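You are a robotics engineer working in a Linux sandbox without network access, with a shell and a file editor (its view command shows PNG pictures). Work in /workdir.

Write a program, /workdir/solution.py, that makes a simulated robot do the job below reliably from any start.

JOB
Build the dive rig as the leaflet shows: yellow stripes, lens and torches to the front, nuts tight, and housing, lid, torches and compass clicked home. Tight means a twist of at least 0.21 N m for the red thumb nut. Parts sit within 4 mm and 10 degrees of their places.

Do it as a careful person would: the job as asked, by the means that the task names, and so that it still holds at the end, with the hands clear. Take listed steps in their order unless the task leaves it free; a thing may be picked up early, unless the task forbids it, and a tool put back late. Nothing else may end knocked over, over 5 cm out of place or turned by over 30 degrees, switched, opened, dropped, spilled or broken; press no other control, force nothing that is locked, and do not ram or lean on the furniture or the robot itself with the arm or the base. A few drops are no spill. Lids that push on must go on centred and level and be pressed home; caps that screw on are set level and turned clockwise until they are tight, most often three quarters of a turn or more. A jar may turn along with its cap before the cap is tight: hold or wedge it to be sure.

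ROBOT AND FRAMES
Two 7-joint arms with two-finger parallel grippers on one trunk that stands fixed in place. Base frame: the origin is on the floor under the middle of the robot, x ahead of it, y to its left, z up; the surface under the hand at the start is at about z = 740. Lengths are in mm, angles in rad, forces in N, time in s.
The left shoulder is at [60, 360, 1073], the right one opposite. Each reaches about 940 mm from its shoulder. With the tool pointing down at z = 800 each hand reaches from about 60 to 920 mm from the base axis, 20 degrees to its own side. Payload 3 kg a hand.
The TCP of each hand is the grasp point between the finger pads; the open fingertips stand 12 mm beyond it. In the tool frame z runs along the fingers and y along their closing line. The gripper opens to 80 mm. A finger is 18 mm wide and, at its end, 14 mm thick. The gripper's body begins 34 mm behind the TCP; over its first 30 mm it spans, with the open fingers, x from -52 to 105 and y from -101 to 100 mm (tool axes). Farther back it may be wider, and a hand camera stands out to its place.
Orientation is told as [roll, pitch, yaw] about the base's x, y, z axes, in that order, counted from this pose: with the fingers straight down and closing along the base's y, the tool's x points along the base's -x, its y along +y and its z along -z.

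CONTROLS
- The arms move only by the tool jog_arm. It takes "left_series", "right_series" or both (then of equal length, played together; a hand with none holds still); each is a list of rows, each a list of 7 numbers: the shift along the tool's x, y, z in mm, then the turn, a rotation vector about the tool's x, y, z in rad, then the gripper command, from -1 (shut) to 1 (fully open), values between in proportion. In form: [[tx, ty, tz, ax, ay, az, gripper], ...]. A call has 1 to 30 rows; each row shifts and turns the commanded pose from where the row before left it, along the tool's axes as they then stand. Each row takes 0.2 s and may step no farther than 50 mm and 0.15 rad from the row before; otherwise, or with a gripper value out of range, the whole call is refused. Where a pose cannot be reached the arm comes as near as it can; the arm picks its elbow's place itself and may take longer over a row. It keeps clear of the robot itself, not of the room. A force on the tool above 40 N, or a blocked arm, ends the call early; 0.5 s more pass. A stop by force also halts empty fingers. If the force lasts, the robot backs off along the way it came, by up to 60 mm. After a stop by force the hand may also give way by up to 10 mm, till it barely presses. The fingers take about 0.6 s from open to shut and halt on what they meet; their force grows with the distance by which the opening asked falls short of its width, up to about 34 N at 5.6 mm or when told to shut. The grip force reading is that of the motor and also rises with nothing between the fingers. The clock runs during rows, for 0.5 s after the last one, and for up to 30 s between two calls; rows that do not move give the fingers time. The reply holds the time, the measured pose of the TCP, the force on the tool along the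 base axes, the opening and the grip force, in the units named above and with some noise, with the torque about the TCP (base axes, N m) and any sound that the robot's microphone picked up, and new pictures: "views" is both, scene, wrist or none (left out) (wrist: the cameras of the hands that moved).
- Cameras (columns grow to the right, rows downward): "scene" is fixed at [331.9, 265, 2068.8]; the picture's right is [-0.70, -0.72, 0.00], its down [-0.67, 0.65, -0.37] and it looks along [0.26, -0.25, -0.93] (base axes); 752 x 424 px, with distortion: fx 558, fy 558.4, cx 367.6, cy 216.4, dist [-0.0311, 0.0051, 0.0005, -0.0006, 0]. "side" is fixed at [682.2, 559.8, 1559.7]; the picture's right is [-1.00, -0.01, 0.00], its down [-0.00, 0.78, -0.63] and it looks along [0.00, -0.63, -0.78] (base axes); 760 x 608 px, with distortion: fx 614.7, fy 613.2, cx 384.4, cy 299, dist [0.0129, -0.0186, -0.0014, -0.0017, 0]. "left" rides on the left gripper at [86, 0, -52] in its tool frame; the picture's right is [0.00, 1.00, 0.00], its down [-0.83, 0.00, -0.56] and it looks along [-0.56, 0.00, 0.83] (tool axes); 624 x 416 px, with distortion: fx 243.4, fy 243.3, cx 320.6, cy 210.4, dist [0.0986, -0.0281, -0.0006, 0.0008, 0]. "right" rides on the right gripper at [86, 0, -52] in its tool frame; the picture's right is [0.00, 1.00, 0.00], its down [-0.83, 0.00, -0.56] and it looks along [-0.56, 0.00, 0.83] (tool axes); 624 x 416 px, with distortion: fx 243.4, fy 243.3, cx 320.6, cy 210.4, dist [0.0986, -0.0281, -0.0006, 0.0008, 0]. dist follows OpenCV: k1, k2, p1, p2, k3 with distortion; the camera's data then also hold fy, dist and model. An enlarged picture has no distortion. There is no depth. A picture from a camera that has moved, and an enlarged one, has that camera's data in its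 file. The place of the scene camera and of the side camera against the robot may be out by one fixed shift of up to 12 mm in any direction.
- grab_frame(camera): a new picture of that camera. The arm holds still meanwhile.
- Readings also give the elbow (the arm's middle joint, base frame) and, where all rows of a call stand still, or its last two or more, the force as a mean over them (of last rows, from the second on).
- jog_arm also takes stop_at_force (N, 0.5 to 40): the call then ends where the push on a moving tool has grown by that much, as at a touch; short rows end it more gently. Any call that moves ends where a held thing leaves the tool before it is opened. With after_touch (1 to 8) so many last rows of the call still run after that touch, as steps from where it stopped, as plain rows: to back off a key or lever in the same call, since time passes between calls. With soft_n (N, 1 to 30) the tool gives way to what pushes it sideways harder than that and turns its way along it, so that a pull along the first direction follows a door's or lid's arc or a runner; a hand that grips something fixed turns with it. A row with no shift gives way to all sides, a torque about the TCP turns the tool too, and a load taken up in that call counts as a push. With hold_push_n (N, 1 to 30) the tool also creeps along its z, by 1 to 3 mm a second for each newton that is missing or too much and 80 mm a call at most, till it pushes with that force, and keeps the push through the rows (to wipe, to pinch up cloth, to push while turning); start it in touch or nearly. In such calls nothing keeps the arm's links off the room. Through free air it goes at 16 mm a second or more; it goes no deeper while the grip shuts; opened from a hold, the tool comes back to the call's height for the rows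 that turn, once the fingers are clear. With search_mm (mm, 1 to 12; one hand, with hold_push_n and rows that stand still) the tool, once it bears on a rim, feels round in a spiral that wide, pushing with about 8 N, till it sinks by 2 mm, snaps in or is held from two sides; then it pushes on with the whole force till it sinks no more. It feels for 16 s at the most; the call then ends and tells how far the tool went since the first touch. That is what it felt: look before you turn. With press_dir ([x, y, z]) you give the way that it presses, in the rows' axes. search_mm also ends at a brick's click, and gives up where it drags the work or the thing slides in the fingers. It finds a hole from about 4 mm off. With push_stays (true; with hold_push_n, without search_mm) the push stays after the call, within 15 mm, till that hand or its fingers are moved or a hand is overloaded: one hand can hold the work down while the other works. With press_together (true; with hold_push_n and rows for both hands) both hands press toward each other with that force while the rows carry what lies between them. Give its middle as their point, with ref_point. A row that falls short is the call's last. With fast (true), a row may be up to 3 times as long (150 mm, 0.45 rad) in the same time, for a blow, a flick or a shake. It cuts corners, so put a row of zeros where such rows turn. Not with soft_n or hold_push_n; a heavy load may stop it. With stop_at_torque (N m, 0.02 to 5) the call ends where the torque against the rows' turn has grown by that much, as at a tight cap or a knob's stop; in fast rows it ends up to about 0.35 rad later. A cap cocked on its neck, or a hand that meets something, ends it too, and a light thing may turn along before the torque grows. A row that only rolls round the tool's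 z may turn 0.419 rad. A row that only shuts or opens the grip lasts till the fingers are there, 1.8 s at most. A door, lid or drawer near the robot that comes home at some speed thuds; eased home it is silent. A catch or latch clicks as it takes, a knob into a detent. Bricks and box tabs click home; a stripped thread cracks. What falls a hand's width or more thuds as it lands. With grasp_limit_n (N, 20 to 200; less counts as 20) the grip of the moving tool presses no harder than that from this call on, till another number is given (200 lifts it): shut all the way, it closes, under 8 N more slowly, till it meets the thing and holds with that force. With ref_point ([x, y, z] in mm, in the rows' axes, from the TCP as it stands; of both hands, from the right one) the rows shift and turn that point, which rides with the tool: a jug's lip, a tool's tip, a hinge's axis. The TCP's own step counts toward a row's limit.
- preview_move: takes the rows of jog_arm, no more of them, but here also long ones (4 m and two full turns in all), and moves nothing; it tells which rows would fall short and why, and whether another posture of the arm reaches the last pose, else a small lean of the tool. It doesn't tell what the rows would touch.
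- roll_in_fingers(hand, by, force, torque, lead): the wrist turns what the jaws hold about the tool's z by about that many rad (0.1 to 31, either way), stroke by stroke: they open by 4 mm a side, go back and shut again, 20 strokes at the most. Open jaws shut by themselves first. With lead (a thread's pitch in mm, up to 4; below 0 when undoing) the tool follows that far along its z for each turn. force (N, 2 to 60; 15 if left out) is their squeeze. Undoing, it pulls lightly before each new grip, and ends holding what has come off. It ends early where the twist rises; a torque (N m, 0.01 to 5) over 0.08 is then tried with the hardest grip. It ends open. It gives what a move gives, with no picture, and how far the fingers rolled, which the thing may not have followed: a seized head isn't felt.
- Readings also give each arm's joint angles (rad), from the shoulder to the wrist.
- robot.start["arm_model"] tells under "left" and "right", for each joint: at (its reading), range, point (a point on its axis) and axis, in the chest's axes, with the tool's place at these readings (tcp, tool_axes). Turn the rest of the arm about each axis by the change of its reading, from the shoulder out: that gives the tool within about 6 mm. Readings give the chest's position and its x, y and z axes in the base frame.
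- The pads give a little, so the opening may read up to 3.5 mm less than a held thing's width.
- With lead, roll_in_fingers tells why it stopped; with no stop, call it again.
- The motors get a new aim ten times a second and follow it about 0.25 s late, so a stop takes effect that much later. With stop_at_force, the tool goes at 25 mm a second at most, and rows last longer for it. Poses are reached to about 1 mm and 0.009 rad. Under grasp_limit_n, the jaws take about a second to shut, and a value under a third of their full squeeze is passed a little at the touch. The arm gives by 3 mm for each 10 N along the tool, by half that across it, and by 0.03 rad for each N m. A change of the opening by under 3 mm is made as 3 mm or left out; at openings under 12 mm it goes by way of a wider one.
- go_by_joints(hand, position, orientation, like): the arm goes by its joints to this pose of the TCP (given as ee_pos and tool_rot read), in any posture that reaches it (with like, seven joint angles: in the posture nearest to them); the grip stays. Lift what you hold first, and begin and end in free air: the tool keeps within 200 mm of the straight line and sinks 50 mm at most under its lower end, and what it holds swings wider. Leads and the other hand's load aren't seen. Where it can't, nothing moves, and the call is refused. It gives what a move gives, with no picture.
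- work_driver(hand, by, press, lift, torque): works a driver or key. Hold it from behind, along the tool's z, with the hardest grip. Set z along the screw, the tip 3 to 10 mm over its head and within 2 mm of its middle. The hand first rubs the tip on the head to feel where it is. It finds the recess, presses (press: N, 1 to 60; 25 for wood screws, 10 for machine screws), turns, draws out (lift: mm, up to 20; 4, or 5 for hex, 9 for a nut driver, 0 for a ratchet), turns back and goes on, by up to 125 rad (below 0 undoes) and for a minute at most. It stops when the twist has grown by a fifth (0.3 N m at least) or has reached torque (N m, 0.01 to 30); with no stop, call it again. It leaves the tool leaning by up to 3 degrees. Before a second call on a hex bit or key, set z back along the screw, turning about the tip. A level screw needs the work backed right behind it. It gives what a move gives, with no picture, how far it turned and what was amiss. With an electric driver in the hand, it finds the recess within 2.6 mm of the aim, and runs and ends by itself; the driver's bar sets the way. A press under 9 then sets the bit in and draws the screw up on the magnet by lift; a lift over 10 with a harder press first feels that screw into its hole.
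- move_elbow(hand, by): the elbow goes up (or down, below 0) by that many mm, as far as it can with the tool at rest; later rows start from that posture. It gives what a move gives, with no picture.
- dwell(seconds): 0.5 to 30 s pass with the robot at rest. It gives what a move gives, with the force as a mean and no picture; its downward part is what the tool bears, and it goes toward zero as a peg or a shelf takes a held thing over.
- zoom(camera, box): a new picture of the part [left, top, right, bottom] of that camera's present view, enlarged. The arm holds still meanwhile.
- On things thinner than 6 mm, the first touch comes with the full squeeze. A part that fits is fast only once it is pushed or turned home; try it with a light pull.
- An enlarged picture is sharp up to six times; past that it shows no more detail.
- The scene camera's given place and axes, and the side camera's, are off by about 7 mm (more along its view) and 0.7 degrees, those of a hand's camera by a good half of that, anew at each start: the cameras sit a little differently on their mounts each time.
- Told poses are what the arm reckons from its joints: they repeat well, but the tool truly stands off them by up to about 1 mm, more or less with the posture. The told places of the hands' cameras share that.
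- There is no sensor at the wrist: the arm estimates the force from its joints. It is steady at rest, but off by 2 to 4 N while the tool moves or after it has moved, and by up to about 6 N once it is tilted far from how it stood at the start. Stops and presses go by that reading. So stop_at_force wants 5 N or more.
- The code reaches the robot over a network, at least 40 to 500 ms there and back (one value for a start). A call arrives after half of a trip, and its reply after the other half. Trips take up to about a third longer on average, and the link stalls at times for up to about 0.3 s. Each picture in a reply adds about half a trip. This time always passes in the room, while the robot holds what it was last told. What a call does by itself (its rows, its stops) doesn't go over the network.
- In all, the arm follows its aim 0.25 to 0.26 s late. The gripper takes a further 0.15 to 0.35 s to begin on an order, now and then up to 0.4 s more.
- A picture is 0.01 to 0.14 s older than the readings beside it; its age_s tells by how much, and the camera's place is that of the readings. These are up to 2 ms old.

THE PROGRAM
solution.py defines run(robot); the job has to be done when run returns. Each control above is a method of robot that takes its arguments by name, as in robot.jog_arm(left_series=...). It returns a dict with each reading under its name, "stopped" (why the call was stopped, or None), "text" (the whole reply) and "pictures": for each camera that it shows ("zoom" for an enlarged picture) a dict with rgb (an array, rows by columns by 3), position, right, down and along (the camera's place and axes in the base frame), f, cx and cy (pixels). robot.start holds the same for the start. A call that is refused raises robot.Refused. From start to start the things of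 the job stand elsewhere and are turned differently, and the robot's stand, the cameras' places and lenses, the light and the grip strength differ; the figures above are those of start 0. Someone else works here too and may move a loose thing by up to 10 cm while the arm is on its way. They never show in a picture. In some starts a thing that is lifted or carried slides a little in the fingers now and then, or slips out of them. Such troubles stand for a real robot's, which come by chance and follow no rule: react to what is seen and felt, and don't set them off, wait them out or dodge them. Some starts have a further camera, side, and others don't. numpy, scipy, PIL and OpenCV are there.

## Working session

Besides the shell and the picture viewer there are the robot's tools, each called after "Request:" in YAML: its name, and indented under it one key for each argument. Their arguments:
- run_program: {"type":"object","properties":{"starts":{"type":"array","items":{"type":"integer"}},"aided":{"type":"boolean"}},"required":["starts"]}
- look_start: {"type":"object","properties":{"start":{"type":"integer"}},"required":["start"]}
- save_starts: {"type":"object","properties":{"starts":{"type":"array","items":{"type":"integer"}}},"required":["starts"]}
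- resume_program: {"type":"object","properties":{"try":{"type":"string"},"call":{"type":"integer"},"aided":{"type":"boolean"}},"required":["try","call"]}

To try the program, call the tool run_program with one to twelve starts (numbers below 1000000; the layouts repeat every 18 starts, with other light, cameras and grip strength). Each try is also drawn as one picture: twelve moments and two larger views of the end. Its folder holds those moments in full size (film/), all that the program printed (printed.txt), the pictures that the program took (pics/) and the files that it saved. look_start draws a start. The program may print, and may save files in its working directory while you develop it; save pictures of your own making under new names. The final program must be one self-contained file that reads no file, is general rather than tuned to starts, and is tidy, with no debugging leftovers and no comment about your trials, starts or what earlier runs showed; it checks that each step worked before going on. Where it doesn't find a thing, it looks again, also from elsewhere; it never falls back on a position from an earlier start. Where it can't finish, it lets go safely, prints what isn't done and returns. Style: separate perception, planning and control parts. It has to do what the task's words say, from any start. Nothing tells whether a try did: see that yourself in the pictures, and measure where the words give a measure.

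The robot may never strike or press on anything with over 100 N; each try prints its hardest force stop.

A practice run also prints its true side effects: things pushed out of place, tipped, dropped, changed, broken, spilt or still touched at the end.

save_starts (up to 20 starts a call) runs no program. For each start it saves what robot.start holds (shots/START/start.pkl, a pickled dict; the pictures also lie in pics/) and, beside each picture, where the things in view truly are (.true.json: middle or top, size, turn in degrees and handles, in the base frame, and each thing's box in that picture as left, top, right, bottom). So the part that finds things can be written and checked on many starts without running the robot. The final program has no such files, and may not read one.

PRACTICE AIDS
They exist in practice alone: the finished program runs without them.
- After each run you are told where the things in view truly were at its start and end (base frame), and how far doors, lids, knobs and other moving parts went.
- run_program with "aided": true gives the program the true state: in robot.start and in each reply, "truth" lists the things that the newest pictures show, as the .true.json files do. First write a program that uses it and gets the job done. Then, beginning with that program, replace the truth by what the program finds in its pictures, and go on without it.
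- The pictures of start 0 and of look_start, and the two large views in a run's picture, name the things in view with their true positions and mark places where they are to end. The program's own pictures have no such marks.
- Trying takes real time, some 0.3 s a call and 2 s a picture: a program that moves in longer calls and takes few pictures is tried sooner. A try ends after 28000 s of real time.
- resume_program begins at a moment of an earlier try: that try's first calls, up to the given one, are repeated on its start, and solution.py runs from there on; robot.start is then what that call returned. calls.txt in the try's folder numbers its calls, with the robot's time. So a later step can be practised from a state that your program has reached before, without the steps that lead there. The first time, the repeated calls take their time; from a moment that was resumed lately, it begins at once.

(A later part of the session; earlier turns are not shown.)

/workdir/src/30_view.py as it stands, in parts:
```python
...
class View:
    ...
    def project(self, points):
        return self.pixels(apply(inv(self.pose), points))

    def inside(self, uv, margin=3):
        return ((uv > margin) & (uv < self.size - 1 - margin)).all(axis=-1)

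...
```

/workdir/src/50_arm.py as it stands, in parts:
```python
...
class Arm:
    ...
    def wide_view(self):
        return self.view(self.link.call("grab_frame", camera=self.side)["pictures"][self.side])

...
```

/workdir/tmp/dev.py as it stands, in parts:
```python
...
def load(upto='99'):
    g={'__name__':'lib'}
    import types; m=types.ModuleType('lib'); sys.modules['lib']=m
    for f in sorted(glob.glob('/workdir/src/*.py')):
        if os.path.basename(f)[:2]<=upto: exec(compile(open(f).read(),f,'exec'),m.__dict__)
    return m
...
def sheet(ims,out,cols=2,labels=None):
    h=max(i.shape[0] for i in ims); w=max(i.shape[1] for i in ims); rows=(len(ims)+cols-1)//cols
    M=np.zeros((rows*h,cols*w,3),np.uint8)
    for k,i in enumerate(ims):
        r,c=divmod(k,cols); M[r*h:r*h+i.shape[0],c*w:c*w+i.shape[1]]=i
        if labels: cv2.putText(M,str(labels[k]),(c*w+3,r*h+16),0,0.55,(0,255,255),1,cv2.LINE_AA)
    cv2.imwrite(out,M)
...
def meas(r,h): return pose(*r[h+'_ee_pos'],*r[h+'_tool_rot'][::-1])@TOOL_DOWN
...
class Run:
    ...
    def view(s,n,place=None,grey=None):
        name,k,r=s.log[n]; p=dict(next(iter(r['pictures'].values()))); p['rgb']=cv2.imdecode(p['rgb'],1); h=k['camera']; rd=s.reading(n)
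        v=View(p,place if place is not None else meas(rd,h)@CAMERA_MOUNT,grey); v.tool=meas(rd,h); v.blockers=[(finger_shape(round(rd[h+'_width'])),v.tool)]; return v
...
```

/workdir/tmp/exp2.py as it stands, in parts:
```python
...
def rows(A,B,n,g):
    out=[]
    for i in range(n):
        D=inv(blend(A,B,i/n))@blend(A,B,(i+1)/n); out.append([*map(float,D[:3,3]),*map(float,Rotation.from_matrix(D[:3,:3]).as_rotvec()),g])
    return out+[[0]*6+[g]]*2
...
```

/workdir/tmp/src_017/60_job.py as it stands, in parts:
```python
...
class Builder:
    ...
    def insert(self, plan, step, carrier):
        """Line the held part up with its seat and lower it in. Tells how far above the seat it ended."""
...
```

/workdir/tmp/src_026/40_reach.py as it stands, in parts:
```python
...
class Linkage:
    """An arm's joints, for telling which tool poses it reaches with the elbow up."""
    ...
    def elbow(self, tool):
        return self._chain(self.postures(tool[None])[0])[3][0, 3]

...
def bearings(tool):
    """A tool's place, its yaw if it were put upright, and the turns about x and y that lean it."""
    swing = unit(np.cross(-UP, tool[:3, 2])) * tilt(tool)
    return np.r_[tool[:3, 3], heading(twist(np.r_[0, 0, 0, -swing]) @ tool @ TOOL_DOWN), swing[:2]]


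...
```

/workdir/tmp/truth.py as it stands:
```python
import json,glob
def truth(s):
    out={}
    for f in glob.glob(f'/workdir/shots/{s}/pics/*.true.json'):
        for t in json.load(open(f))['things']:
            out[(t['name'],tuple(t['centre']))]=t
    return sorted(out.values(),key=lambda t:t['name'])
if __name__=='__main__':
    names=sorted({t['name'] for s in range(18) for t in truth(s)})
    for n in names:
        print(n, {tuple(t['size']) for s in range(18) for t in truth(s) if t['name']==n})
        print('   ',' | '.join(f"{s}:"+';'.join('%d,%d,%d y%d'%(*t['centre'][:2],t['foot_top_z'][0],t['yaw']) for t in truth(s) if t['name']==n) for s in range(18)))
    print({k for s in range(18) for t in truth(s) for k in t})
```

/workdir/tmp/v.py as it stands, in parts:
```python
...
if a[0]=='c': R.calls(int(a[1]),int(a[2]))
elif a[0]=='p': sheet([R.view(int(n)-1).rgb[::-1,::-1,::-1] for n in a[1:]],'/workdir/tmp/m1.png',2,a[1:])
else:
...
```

```bash
cd /workdir/tmp; cat > t51.py <<'E'
from dev import *
R=Run(sys.argv[1]); h=sys.argv[2]; st=R.start
chest=np.eye(4); chest[:3,:3]=np.array(st['chest axes']).T; chest[:3,3]=st['chest position']; L=Linkage(st['arm_model'][h],chest)
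np.set_printoptions(precision=2,suppress=True,linewidth=200)
if len(sys.argv)<6: print(L.low,L.high)
for n in range(int(sys.argv[3])-1,int(sys.argv[4])):
    name,k,r=R.log[n]
    if 'left_ee_pos' not in r or not (k.get('hand')==h or h+'_series' in k): continue
    T=meas(r,h); a=np.array(r[h+'_joint angles']); rows=np.array(k.get(h+'_series',[[1]*7]))
    if not rows[:,:6].any(): continue
    print(n+1,name[:4],len(rows),bearings(T)[:3].round(),bearings(T)[3:],a,np.round(r[h+'_elbow']),(L.elbow(T)-r[h+'_elbow']).round())
E
python t51.py 028_start45 right 765 816; python t51.py 028_start38 left 180 218 x
```

```text
[-2.86 -1.73 -2.86  0.1  -2.86 -0.58 -3.65] [2.86 1.73 2.86 3.04 2.86 3.12 2.08]
767 jog_ 3 [419.  47. 925.] [-0.01 -0.   -0.  ] [ 0.55  0.2   0.3   2.24 -0.1   0.72  0.92] [ 167. -266. 1367.] [-13.  11.   1.]
770 jog_ 2 [418.  46. 922.] [-0.   -0.01  0.  ] [ 0.55  0.21  0.3   2.23 -0.1   0.72  0.93] [ 168. -265. 1366.] [-13.  11.   1.]
771 jog_ 7 [418.  47. 915.] [-0.01 -0.   -0.  ] [ 0.55  0.22  0.3   2.24 -0.11  0.69  0.93] [ 171. -263. 1365.] [-14.  12.   0.]
772 jog_ 10 [418.  47. 892.] [-0.01 -0.01 -0.  ] [ 0.56  0.27  0.29  2.24 -0.14  0.65  0.95] [ 183. -256. 1357.] [-17.  15.   1.]
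774 jog_ 5 [419.  47. 936.] [-0.01 -0.01 -0.  ] [ 0.55  0.18  0.31  2.23 -0.09  0.74  0.92] [ 161. -270. 1370.] [-11.  10.   0.]
775 jog_ 2 [419.  47. 947.] [-0.01 -0.01 -0.  ] [ 0.54  0.16  0.31  2.22 -0.08  0.77  0.91] [ 156. -273. 1373.] [-10.   9.   0.]
778 jog_ 12 [ 422. -300.  931.] [ 0.53  0.12 -0.21] [ 0.32 -0.37 -0.19  2.95  0.07  0.33 -0.46] [  29. -387. 1397.] [-3. 21.  1.]
782 jog_ 18 [ 421. -300.  797.] [ 0.52  0.13 -0.2 ] [ 0.99  0.28 -0.59  2.69  1.73  0.19 -1.79] [ 183. -256. 1357.] [ 22. -48.   4.]
784 jog_ 12 [ 421. -300.  775.] [ 0.52  0.12 -0.21] [ 0.99  0.39 -0.58  2.64  1.9   0.24 -1.94] [ 198. -233. 1340.] [ 33. -66.   5.]
786 jog_ 4 [ 420. -300.  795.] [ 0.52  0.11 -0.21] [ 0.99  0.29 -0.58  2.69  1.78  0.17 -1.83] [ 185. -253. 1355.] [ 24. -49.   3.]
787 jog_ 26 [419. -73. 938.] [-2.97 -0.09  0.16] [ 2.33 -0.41 -1.64  2.36 -0.44  0.99 -2.32] [ 209. -398. 1361.] [-76.  94.  25.]
788 jog_ 5 [419. -45. 938.] [-2.62 -0.12  0.21] [ 2.49 -0.54 -1.74  2.25 -0.52  1.11 -2.56] [ 247. -399. 1338.] [-100.  112.   41.]
789 move 1 [418. -45. 937.] [-2.62 -0.12  0.21] [ 2.63 -0.3  -1.91  2.27 -0.27  1.03 -2.75] [ 203. -350. 1367.] [-56.  64.  12.]
792 jog_ 3 [421. -44. 924.] [-2.62 -0.12  0.21] [ 2.65 -0.38 -1.92  2.26 -0.36  1.02 -2.69] [ 223. -360. 1356.] [-69.  80.  19.]
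795 jog_ 2 [422. -44. 921.] [-2.62 -0.12  0.22] [ 2.64 -0.42 -1.91  2.25 -0.39  1.04 -2.67] [ 232. -365. 1350.] [-74.  87.  24.]
796 jog_ 7 [421. -44. 914.] [-2.62 -0.12  0.21] [ 2.65 -0.43 -1.93  2.26 -0.41  1.02 -2.65] [ 235. -365. 1348.] [-76.  88.  25.]
797 jog_ 10 [421. -44. 891.] [-2.62 -0.12  0.21] [ 2.68 -0.52 -1.96  2.26 -0.51  0.99 -2.58] [ 259. -374. 1332.] [-89. 106.  34.]
799 jog_ 5 [421. -44. 934.] [-2.63 -0.12  0.21] [ 2.56 -0.45 -1.82  2.25 -0.42  1.07 -2.63] [ 233. -378. 1350.] [-82.  94.  28.]
800 jog_ 26 [421. -44. 947.] [ 0.51 -0.02  0.03] [ 2.48  0.   -1.76  2.42  0.01  0.76  0.2 ] [ 121. -305. 1389.] [ 1. -1. -0.]
801 jog_ 6 [421. -44. 949.] [ 0.01  0.   -0.  ] [ 2.55  0.08 -1.83  2.44  0.11  0.72  0.63] [ 102. -292. 1390.] [ 16. -18.   1.]
804 jog_ 12 [ 769. -215.  930.] [-0.  0.  0.] [ 2.71 -0.94 -2.21  1.38 -0.77  1.2   0.57] [ 345. -420. 1220.] [-26. 113.  44.]
805 move 1 [ 770. -213.  930.] [ 0.  0. -0.] [ 2.83 -0.83 -2.42  1.4  -0.57  1.13  0.49] [ 339. -393. 1240.] [-20.  86.  25.]
809 jog_ 15 [ 770. -213.  820.] [-0.  0. -0.] [ 2.71 -1.14 -2.22  1.37 -0.95  1.1   0.64] [ 367. -429. 1159.] [-20. 128.  58.]
811 jog_ 12 [ 770. -214.  799.] [-0.  0. -0.] [ 2.72 -1.18 -2.24  1.36 -0.97  1.07  0.64] [ 371. -427. 1147.] [-18. 127.  58.]
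813 jog_ 4 [ 770. -213.  818.] [-0.  0. -0.] [ 2.71 -1.15 -2.22  1.37 -0.96  1.1   0.64] [ 368. -429. 1158.] [-20. 128.  59.]
814 jog_ 22 [453. 106. 940.] [-0. -0.  0.] [ 2.86 -1.32 -1.56  1.87 -1.33  1.51  1.58] [ 377. -367. 1151.] [-198.  145.  193.]
816 jog_ 21 [ 431. -169.  919.] [0. 0. 0.] [ 1.97 -1.43 -1.44  2.54 -1.38  1.52  1.36] [ 256. -615. 1129.] [-157.  275.  268.]
180 jog_ 9 [420. 294. 780.] [-2.1   0.82 -0.47] [ 2.62 -0.65 -2.18  2.63 -1.72  1.44 -0.2 ] [ 292.  416. 1296.] [ -66. -148.   43.]
182 jog_ 6 [420. 295. 849.] [-2.09  0.81 -0.47] [ 2.31 -0.46 -1.83  2.71 -1.56  1.37 -0.34] [ 226.  423. 1347.] [ -64. -120.   31.]
184 jog_ 26 [ 493.    6. 1008.] [-0.27  0.1   0.17] [ 2.7  -0.56 -1.86  1.91 -0.5   1.3   0.77] [ 264.  369. 1328.] [ -91. -100.   37.]
185 jog_ 5 [ 503.  -36. 1030.] [-0.   -0.    0.25] [ 2.83 -0.62 -1.93  1.75 -0.4   1.35  1.  ] [ 282.  351. 1313.] [-91. -97.  39.]
186 move 1 [ 503.  -36. 1030.] [-0.   -0.    0.25] [ 2.85 -0.59 -1.96  1.75 -0.36  1.33  0.98] [ 277.  346. 1317.] [-86. -92.  36.]
189 jog_ 9 [ 710.  124. 1000.] [-0.   -0.    0.25] [ 2.87 -0.95 -2.11  1.18 -0.63  1.61  0.64] [ 350.  368. 1222.] [-40. -92.  43.]
190 move 1 [ 710.  124. 1000.] [-0.   -0.    0.25] [ 2.87 -0.95 -2.11  1.18 -0.63  1.61  0.65] [ 350.  368. 1223.] [-40. -92.  42.]
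192 jog_ 5 [719. 192. 970.] [ 0.01 -0.    0.25] [ 2.72 -0.95 -2.11  1.29 -0.66  1.54  0.58] [ 346.  409. 1223.] [ -33. -109.   48.]
193 move 1 [719. 192. 970.] [ 0.01 -0.    0.25] [ 2.85 -0.82 -2.36  1.3  -0.45  1.47  0.48] [ 336.  382. 1247.] [-23. -82.  24.]
195 jog_ 5 [748. 149. 970.] [-0.    0.    0.25] [ 2.85 -1.32 -1.69  0.94 -1.15  1.83  0.67] [ 379.  368. 1143.] [-39. -89.  77.]
196 jog_ 3 [748. 147. 970.] [-0.    0.    0.25] [ 2.85 -1.35 -1.63  0.93 -1.2   1.85  0.68] [ 380.  368. 1138.] [-40. -89.  81.]
197 jog_ 10 [ 502.    5. 1030.] [-0.    0.    0.25] [ 2.63 -1.33 -1.38  1.79 -1.05  1.76  1.36] [ 364.  437. 1163.] [-186. -163.  202.]
198 move 1 [ 502.    5. 1030.] [-0.    0.    0.25] [ 2.82 -0.4  -2.07  1.87 -0.19  1.27  0.81] [ 234.  342. 1349.] [-55. -69.  15.]
200 jog_ 9 [ 693.  134. 1000.] [-0.    0.    0.25] [ 2.8  -0.87 -2.12  1.31 -0.58  1.55  0.65] [ 337.  383. 1244.] [ -42. -101.   42.]
201 move 1 [ 693.  134. 1001.] [-0.    0.    0.25] [ 2.85 -0.81 -2.23  1.32 -0.49  1.51  0.61] [ 331.  372. 1254.] [-37. -90.  32.]
203 jog_ 5 [720. 193. 969.] [-0.    0.    0.25] [ 2.75 -0.92 -2.15  1.29 -0.62  1.53  0.56] [ 344.  404. 1227.] [ -31. -104.   43.]
204 move 1 [720. 193. 970.] [-0.    0.    0.25] [ 2.85 -0.82 -2.35  1.3  -0.46  1.47  0.48] [ 336.  382. 1246.] [-23. -82.  25.]
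206 jog_ 5 [748. 148. 969.] [-0.    0.    0.25] [ 2.86 -1.31 -1.71  0.94 -1.13  1.82  0.67] [ 378.  368. 1145.] [-38. -89.  75.]
207 jog_ 3 [748. 147. 970.] [ 0.   -0.    0.25] [ 2.85 -1.35 -1.62  0.93 -1.21  1.85  0.68] [ 380.  368. 1137.] [-40. -89.  82.]
208 jog_ 11 [ 453.  -30. 1030.] [ 0.   -0.    0.25] [ 2.68 -1.33 -1.37  1.86 -1.03  1.72  1.47] [ 367.  423. 1165.] [-209. -151.  207.]
209 move 1 [ 453.  -30. 1030.] [ 0.   -0.    0.25] [ 2.81 -0.36 -1.98  1.94 -0.15  1.23  0.89] [ 218.  334. 1358.] [-60. -62.  14.]
211 jog_ 10 [ 707.  143. 1000.] [ 0.   -0.    0.25] [ 2.82 -0.91 -2.13  1.24 -0.6   1.58  0.63] [ 344.  381. 1234.] [-39. -97.  41.]
212 move 1 [ 707.  142. 1000.] [ 0.   -0.    0.25] [ 2.82 -0.91 -2.13  1.24 -0.6   1.58  0.63] [ 344.  381. 1234.] [-39. -98.  41.]
214 jog_ 4 [720. 192. 970.] [ 0.   -0.    0.25] [ 2.74 -0.93 -2.14  1.28 -0.63  1.53  0.57] [ 345.  405. 1226.] [ -32. -105.   44.]
215 move 1 [720. 193. 970.] [ 0.   -0.    0.25] [ 2.79 -0.87 -2.25  1.29 -0.54  1.5   0.52] [ 340.  393. 1237.] [-27. -93.  33.]
217 jog_ 5 [748. 148. 970.] [ 0.   -0.    0.25] [ 2.85 -1.33 -1.66  0.94 -1.17  1.84  0.67] [ 379.  369. 1140.] [-39. -89.  80.]
218 jog_ 3 [748. 148. 971.] [0.   0.   0.25] [ 2.85 -1.36 -1.6   0.93 -1.23  1.86  0.68] [ 380.  369. 1135.] [-40. -90.  85.]
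```

```bash
cd /workdir/tmp; cat > t52.py <<'E'
from dev import *
for d in sorted(glob.glob('/workdir/runs/02[3468]_*')):
    if not os.path.exists(d+'/log.pkl'): continue
    st,log,_=pickle.load(open(d+'/log.pkl','rb')); out=[]
    for h in('left','right'):
        A=np.array([r[h+'_joint angles'] for n,k,r in log if 'left_ee_pos' in r]); E=np.array([r[h+'_elbow'] for n,k,r in log if 'left_ee_pos' in r]); w=np.abs(A[:,2])
        out.append('%s j1 %.1f j3 %.1f j5 %.1f ey %.0f ups>1.0:%d >1.3:%d'%(h[0],np.abs(A[:,0]).max(),w.max(),np.abs(A[:,4]).max(),np.abs(E[:,1]).max(),((w[1:]>1)&(w[:-1]<=1)).sum(),((w[1:]>1.3)&(w[:-1]<=1.3)).sum()))
    print(d[14:],' | '.join(out),'gbj',sum(n=='go_by_joints' for n,k,r in log))
E
python t52.py
```

```text
023_start20 l j1 1.2 j3 0.9 j5 0.8 ey 439 ups>1.0:0 >1.3:0 | r j1 1.5 j3 0.6 j5 1.3 ey 381 ups>1.0:0 >1.3:0 gbj 0
023_start21 l j1 0.9 j3 0.5 j5 1.1 ey 431 ups>1.0:0 >1.3:0 | r j1 1.7 j3 1.0 j5 1.2 ey 444 ups>1.0:0 >1.3:0 gbj 0
023_start23 l j1 0.9 j3 0.8 j5 1.4 ey 440 ups>1.0:0 >1.3:0 | r j1 1.4 j3 0.7 j5 0.5 ey 465 ups>1.0:0 >1.3:0 gbj 0
023_start24 l j1 1.1 j3 0.6 j5 0.9 ey 477 ups>1.0:0 >1.3:0 | r j1 1.4 j3 0.7 j5 0.5 ey 489 ups>1.0:0 >1.3:0 gbj 0
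023_start25 l j1 1.4 j3 0.7 j5 1.3 ey 499 ups>1.0:0 >1.3:0 | r j1 1.3 j3 0.7 j5 0.5 ey 397 ups>1.0:0 >1.3:0 gbj 0
023_start28 l j1 1.4 j3 0.8 j5 1.1 ey 526 ups>1.0:0 >1.3:0 | r j1 1.5 j3 0.8 j5 0.9 ey 497 ups>1.0:0 >1.3:0 gbj 0
023_start30 l j1 0.8 j3 0.8 j5 0.9 ey 423 ups>1.0:0 >1.3:0 | r j1 1.4 j3 0.7 j5 0.6 ey 392 ups>1.0:0 >1.3:0 gbj 0
023_start31 l j1 2.0 j3 1.7 j5 1.6 ey 553 ups>1.0:1 >1.3:1 | r j1 1.1 j3 0.7 j5 0.5 ey 490 ups>1.0:0 >1.3:0 gbj 0
024_start22 l j1 1.0 j3 0.5 j5 1.0 ey 386 ups>1.0:0 >1.3:0 | r j1 1.2 j3 0.6 j5 0.8 ey 412 ups>1.0:0 >1.3:0 gbj 0
024_start26 l j1 1.4 j3 0.8 j5 1.3 ey 500 ups>1.0:0 >1.3:0 | r j1 0.9 j3 0.9 j5 0.7 ey 430 ups>1.0:0 >1.3:0 gbj 0
024_start27 l j1 1.4 j3 0.6 j5 1.2 ey 427 ups>1.0:0 >1.3:0 | r j1 0.9 j3 1.0 j5 0.7 ey 422 ups>1.0:0 >1.3:0 gbj 0
024_start29 l j1 1.1 j3 0.7 j5 0.9 ey 493 ups>1.0:0 >1.3:0 | r j1 1.4 j3 0.7 j5 0.7 ey 503 ups>1.0:0 >1.3:0 gbj 0
024_start32 l j1 0.6 j3 0.8 j5 1.4 ey 385 ups>1.0:0 >1.3:0 | r j1 1.3 j3 0.8 j5 0.6 ey 523 ups>1.0:0 >1.3:0 gbj 0
024_start33 l j1 1.0 j3 0.7 j5 1.1 ey 461 ups>1.0:0 >1.3:0 | r j1 1.5 j3 0.6 j5 0.6 ey 456 ups>1.0:0 >1.3:0 gbj 0
024_start49 l j1 1.2 j3 0.6 j5 1.1 ey 418 ups>1.0:0 >1.3:0 | r j1 1.6 j3 0.9 j5 0.6 ey 383 ups>1.0:0 >1.3:0 gbj 0
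024_start67 l j1 1.2 j3 0.6 j5 1.1 ey 414 ups>1.0:0 >1.3:0 | r j1 1.4 j3 0.8 j5 0.5 ey 522 ups>1.0:0 >1.3:0 gbj 0
026_start18 l j1 1.1 j3 1.5 j5 2.6 ey 580 ups>1.0:1 >1.3:1 | r j1 1.4 j3 0.6 j5 0.8 ey 467 ups>1.0:0 >1.3:0 gbj 0
026_start19 l j1 1.6 j3 1.1 j5 2.4 ey 428 ups>1.0:2 >1.3:0 | r j1 1.3 j3 0.8 j5 0.5 ey 507 ups>1.0:0 >1.3:0 gbj 0
026_start34 l j1 1.1 j3 0.6 j5 1.8 ey 456 ups>1.0:0 >1.3:0 | r j1 1.3 j3 0.9 j5 1.2 ey 522 ups>1.0:0 >1.3:0 gbj 0
026_start35 l j1 1.2 j3 0.6 j5 1.5 ey 481 ups>1.0:0 >1.3:0 | r j1 2.0 j3 1.5 j5 2.4 ey 483 ups>1.0:2 >1.3:1 gbj 0
026_start38 l j1 0.8 j3 0.6 j5 0.8 ey 458 ups>1.0:0 >1.3:0 | r j1 0.8 j3 1.0 j5 0.6 ey 457 ups>1.0:1 >1.3:0 gbj 0
026_start39 l j1 1.4 j3 1.5 j5 1.7 ey 594 ups>1.0:1 >1.3:1 | r j1 2.8 j3 2.7 j5 2.2 ey 551 ups>1.0:3 >1.3:3 gbj 1
026_start41 l j1 0.6 j3 0.3 j5 1.1 ey 409 ups>1.0:0 >1.3:0 | r j1 0.3 j3 0.2 j5 0.1 ey 369 ups>1.0:0 >1.3:0 gbj 0
026_start42 l j1 1.2 j3 1.4 j5 1.6 ey 579 ups>1.0:2 >1.3:1 | r j1 1.5 j3 0.9 j5 1.8 ey 466 ups>1.0:0 >1.3:0 gbj 0
028_start21 l j1 0.8 j3 0.7 j5 1.1 ey 394 ups>1.0:0 >1.3:0 | r j1 1.3 j3 1.0 j5 1.6 ey 434 ups>1.0:1 >1.3:0 gbj 0
028_start38 l j1 2.9 j3 2.5 j5 2.3 ey 676 ups>1.0:1 >1.3:2 | r j1 0.3 j3 0.2 j5 0.1 ey 370 ups>1.0:0 >1.3:0 gbj 0
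028_start39 l j1 1.3 j3 0.6 j5 1.1 ey 401 ups>1.0:0 >1.3:0 | r j1 2.9 j3 2.8 j5 2.2 ey 579 ups>1.0:3 >1.3:3 gbj 1
028_start41 l j1 1.3 j3 1.5 j5 2.2 ey 571 ups>1.0:2 >1.3:2 | r j1 1.5 j3 0.8 j5 0.5 ey 495 ups>1.0:0 >1.3:0 gbj 0
028_start42 l j1 0.9 j3 0.6 j5 1.4 ey 446 ups>1.0:0 >1.3:0 | r j1 1.2 j3 0.6 j5 0.5 ey 457 ups>1.0:0 >1.3:0 gbj 0
028_start43 l j1 1.4 j3 0.7 j5 1.3 ey 514 ups>1.0:0 >1.3:0 | r j1 1.5 j3 0.7 j5 0.5 ey 515 ups>1.0:0 >1.3:0 gbj 0
028_start44 l j1 1.1 j3 0.7 j5 1.0 ey 510 ups>1.0:0 >1.3:0 | r j1 1.4 j3 0.9 j5 1.7 ey 443 ups>1.0:0 >1.3:0 gbj 0
028_start45 l j1 1.3 j3 0.9 j5 1.8 ey 433 ups>1.0:0 >1.3:0 | r j1 2.9 j3 2.4 j5 1.9 ey 622 ups>1.0:2 >1.3:1 gbj 0
```

```bash
cd /workdir; grep -v "suspect\|confirm\| rig #" runs/028_start42/trace.txt | sed 's/ x=[^ ]*//' | sed -n '/===== 10_nut/,$p' | head -24 | cut -c1-160; grep "suspect nut" runs/028_start42/trace.txt | sed 's/ x=[^ ]*//' | grep "\[ *4[5-9][0-9]\. *-[3-8][0-9]\." | head -12 | cut -c1-150; python - <<'E'
import sys; sys.path.insert(0,'/workdir/tmp')
from dev import *
R=Run('028_start42'); P=np.array([482,-56,766.]); ims=[]
for n,(name,k,r) in enumerate(R.log):
    if name=='grab_frame' and n>600:
        v=R.view(n); uv=v.project(P)
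        if v.inside(uv,40) and len(ims)<24:
            u=uv.astype(int); im=cv2.resize(v.rgb[u[1]-40:u[1]+40,u[0]-40:u[0]+40,::-1][::-1,::-1],(200,200),interpolation=cv2.INTER_CUBIC); cv2.putText(im,str(n+1),(3,14),0,.5,(0,255,255)); ims.append(im)
sheet(ims,'/workdir/tmp/m1.png',8)
E
```

```text
[694] ===== 10_nut t=1490.9 cpu 267
[696] elbow [ -46.  -457.1 1366.1] [  4. 108.  17.] [ -46.  -403.9 1378.9]
[700] elbow [ -44.9  424.1 1376. ] [  5. -73.   8.] [ -44.1  405.3 1379. ]
[709] fallen nut #1298 e0.35 c0.80 n178 in1.0 @493.8,-54.7,751.8 y6.4 l1.28
[721] fallen nut #1316 e0.29 c0.72 n175 in1.0 @485.7,-51.7,759.8 y-87.9 l1.87
[754] elbow [ -46.9  433.  1372.9] [  4. -82.  10.] [ -46.   400.  1379.1]
[762] fallen nut #1359 e0.40 c0.79 n162 in1.0 @491.0,-59.8,751.3 y-95.4 l0.99
[770] fallen nut #1382 e0.27 c0.82 n166 in1.0 @490.9,-56.1,756.5 y-90.1 l1.68
[805] elbow [ -46.1  421.1 1375.9] [  4. -70.   7.] [ -45.1  402.9 1379.1]
[813] fallen nut #1426 e0.36 c0.84 n173 in1.0 @491.9,-55.8,752.8 y103.3 l1.17
[817] elbow [ -43.  -422.9 1377. ] [ 4. 73.  7.] [ -42. -414. 1378.]
[826] fallen nut #1445 e0.21 c0.82 n169 in1.0 @484.4,-56.0,756.1 y103.8 l1.65
GAVE UP no nut was found
[525] suspect nut red [484. -60. 755.] #1179 e0.69 c0.99 n88 in1.0 @488.4,-60.2,744.4 y106.3 l0.38
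[533] suspect nut red [486. -58. 755.] #1193 e0.44 c0.76 n86 in1.0 @493.8,-58.6,756.1 y-116.0 l1.36
[538] suspect nut red [481. -77. 755.] #1200 e0.45 c0.85 n92 in1.0 @461.3,-41.5,786.6 y101.4 l1.51
[548] suspect nut red [482. -82. 755.] #1224 e0.31 c0.58 n31 in1.0 @474.6,-82.4,758.0 y108.5 l1.84
[553] suspect nut red [477. -47. 755.] #1226 e0.34 c0.51 n65 in1.0 @488.1,-45.7,756.3 y-109.4 l1.60
[555] suspect nut red [490. -53. 755.] #1232 e0.26 c0.26 n47 in1.0 @480.1,-56.3,756.4 y108.9 l1.63
[698] suspect nut red [475. -60. 755.] #1276 e0.50 c0.56 n69 in1.0 @486.0,-61.2,758.3 y58.6 l1.83
[703] suspect nut red [484. -59. 755.] #1283 e0.76 c0.87 n127 in1.0 @480.4,-64.6,752.2 y-69.3 l0.82
[711] suspect nut red [489. -58. 755.] #1302 e0.39 c0.54 n71 in1.0 @480.0,-59.4,756.5 y92.9 l1.68
[714] suspect nut red [483. -74. 755.] #1314 e0.36 c0.98 n65 in1.0 @475.4,-72.6,757.2 y-134.0 l1.84
[724] suspect nut red [483. -85. 755.] #1317 e0.39 c0.34 n18 in1.0 @474.7,-88.2,757.8 y105.3 l1.79
[729] suspect nut red [478. -46. 755.] #1323 e0.33 c0.53 n65 in1.0 @488.0,-46.6,754.8 y-118.9 l1.54
```

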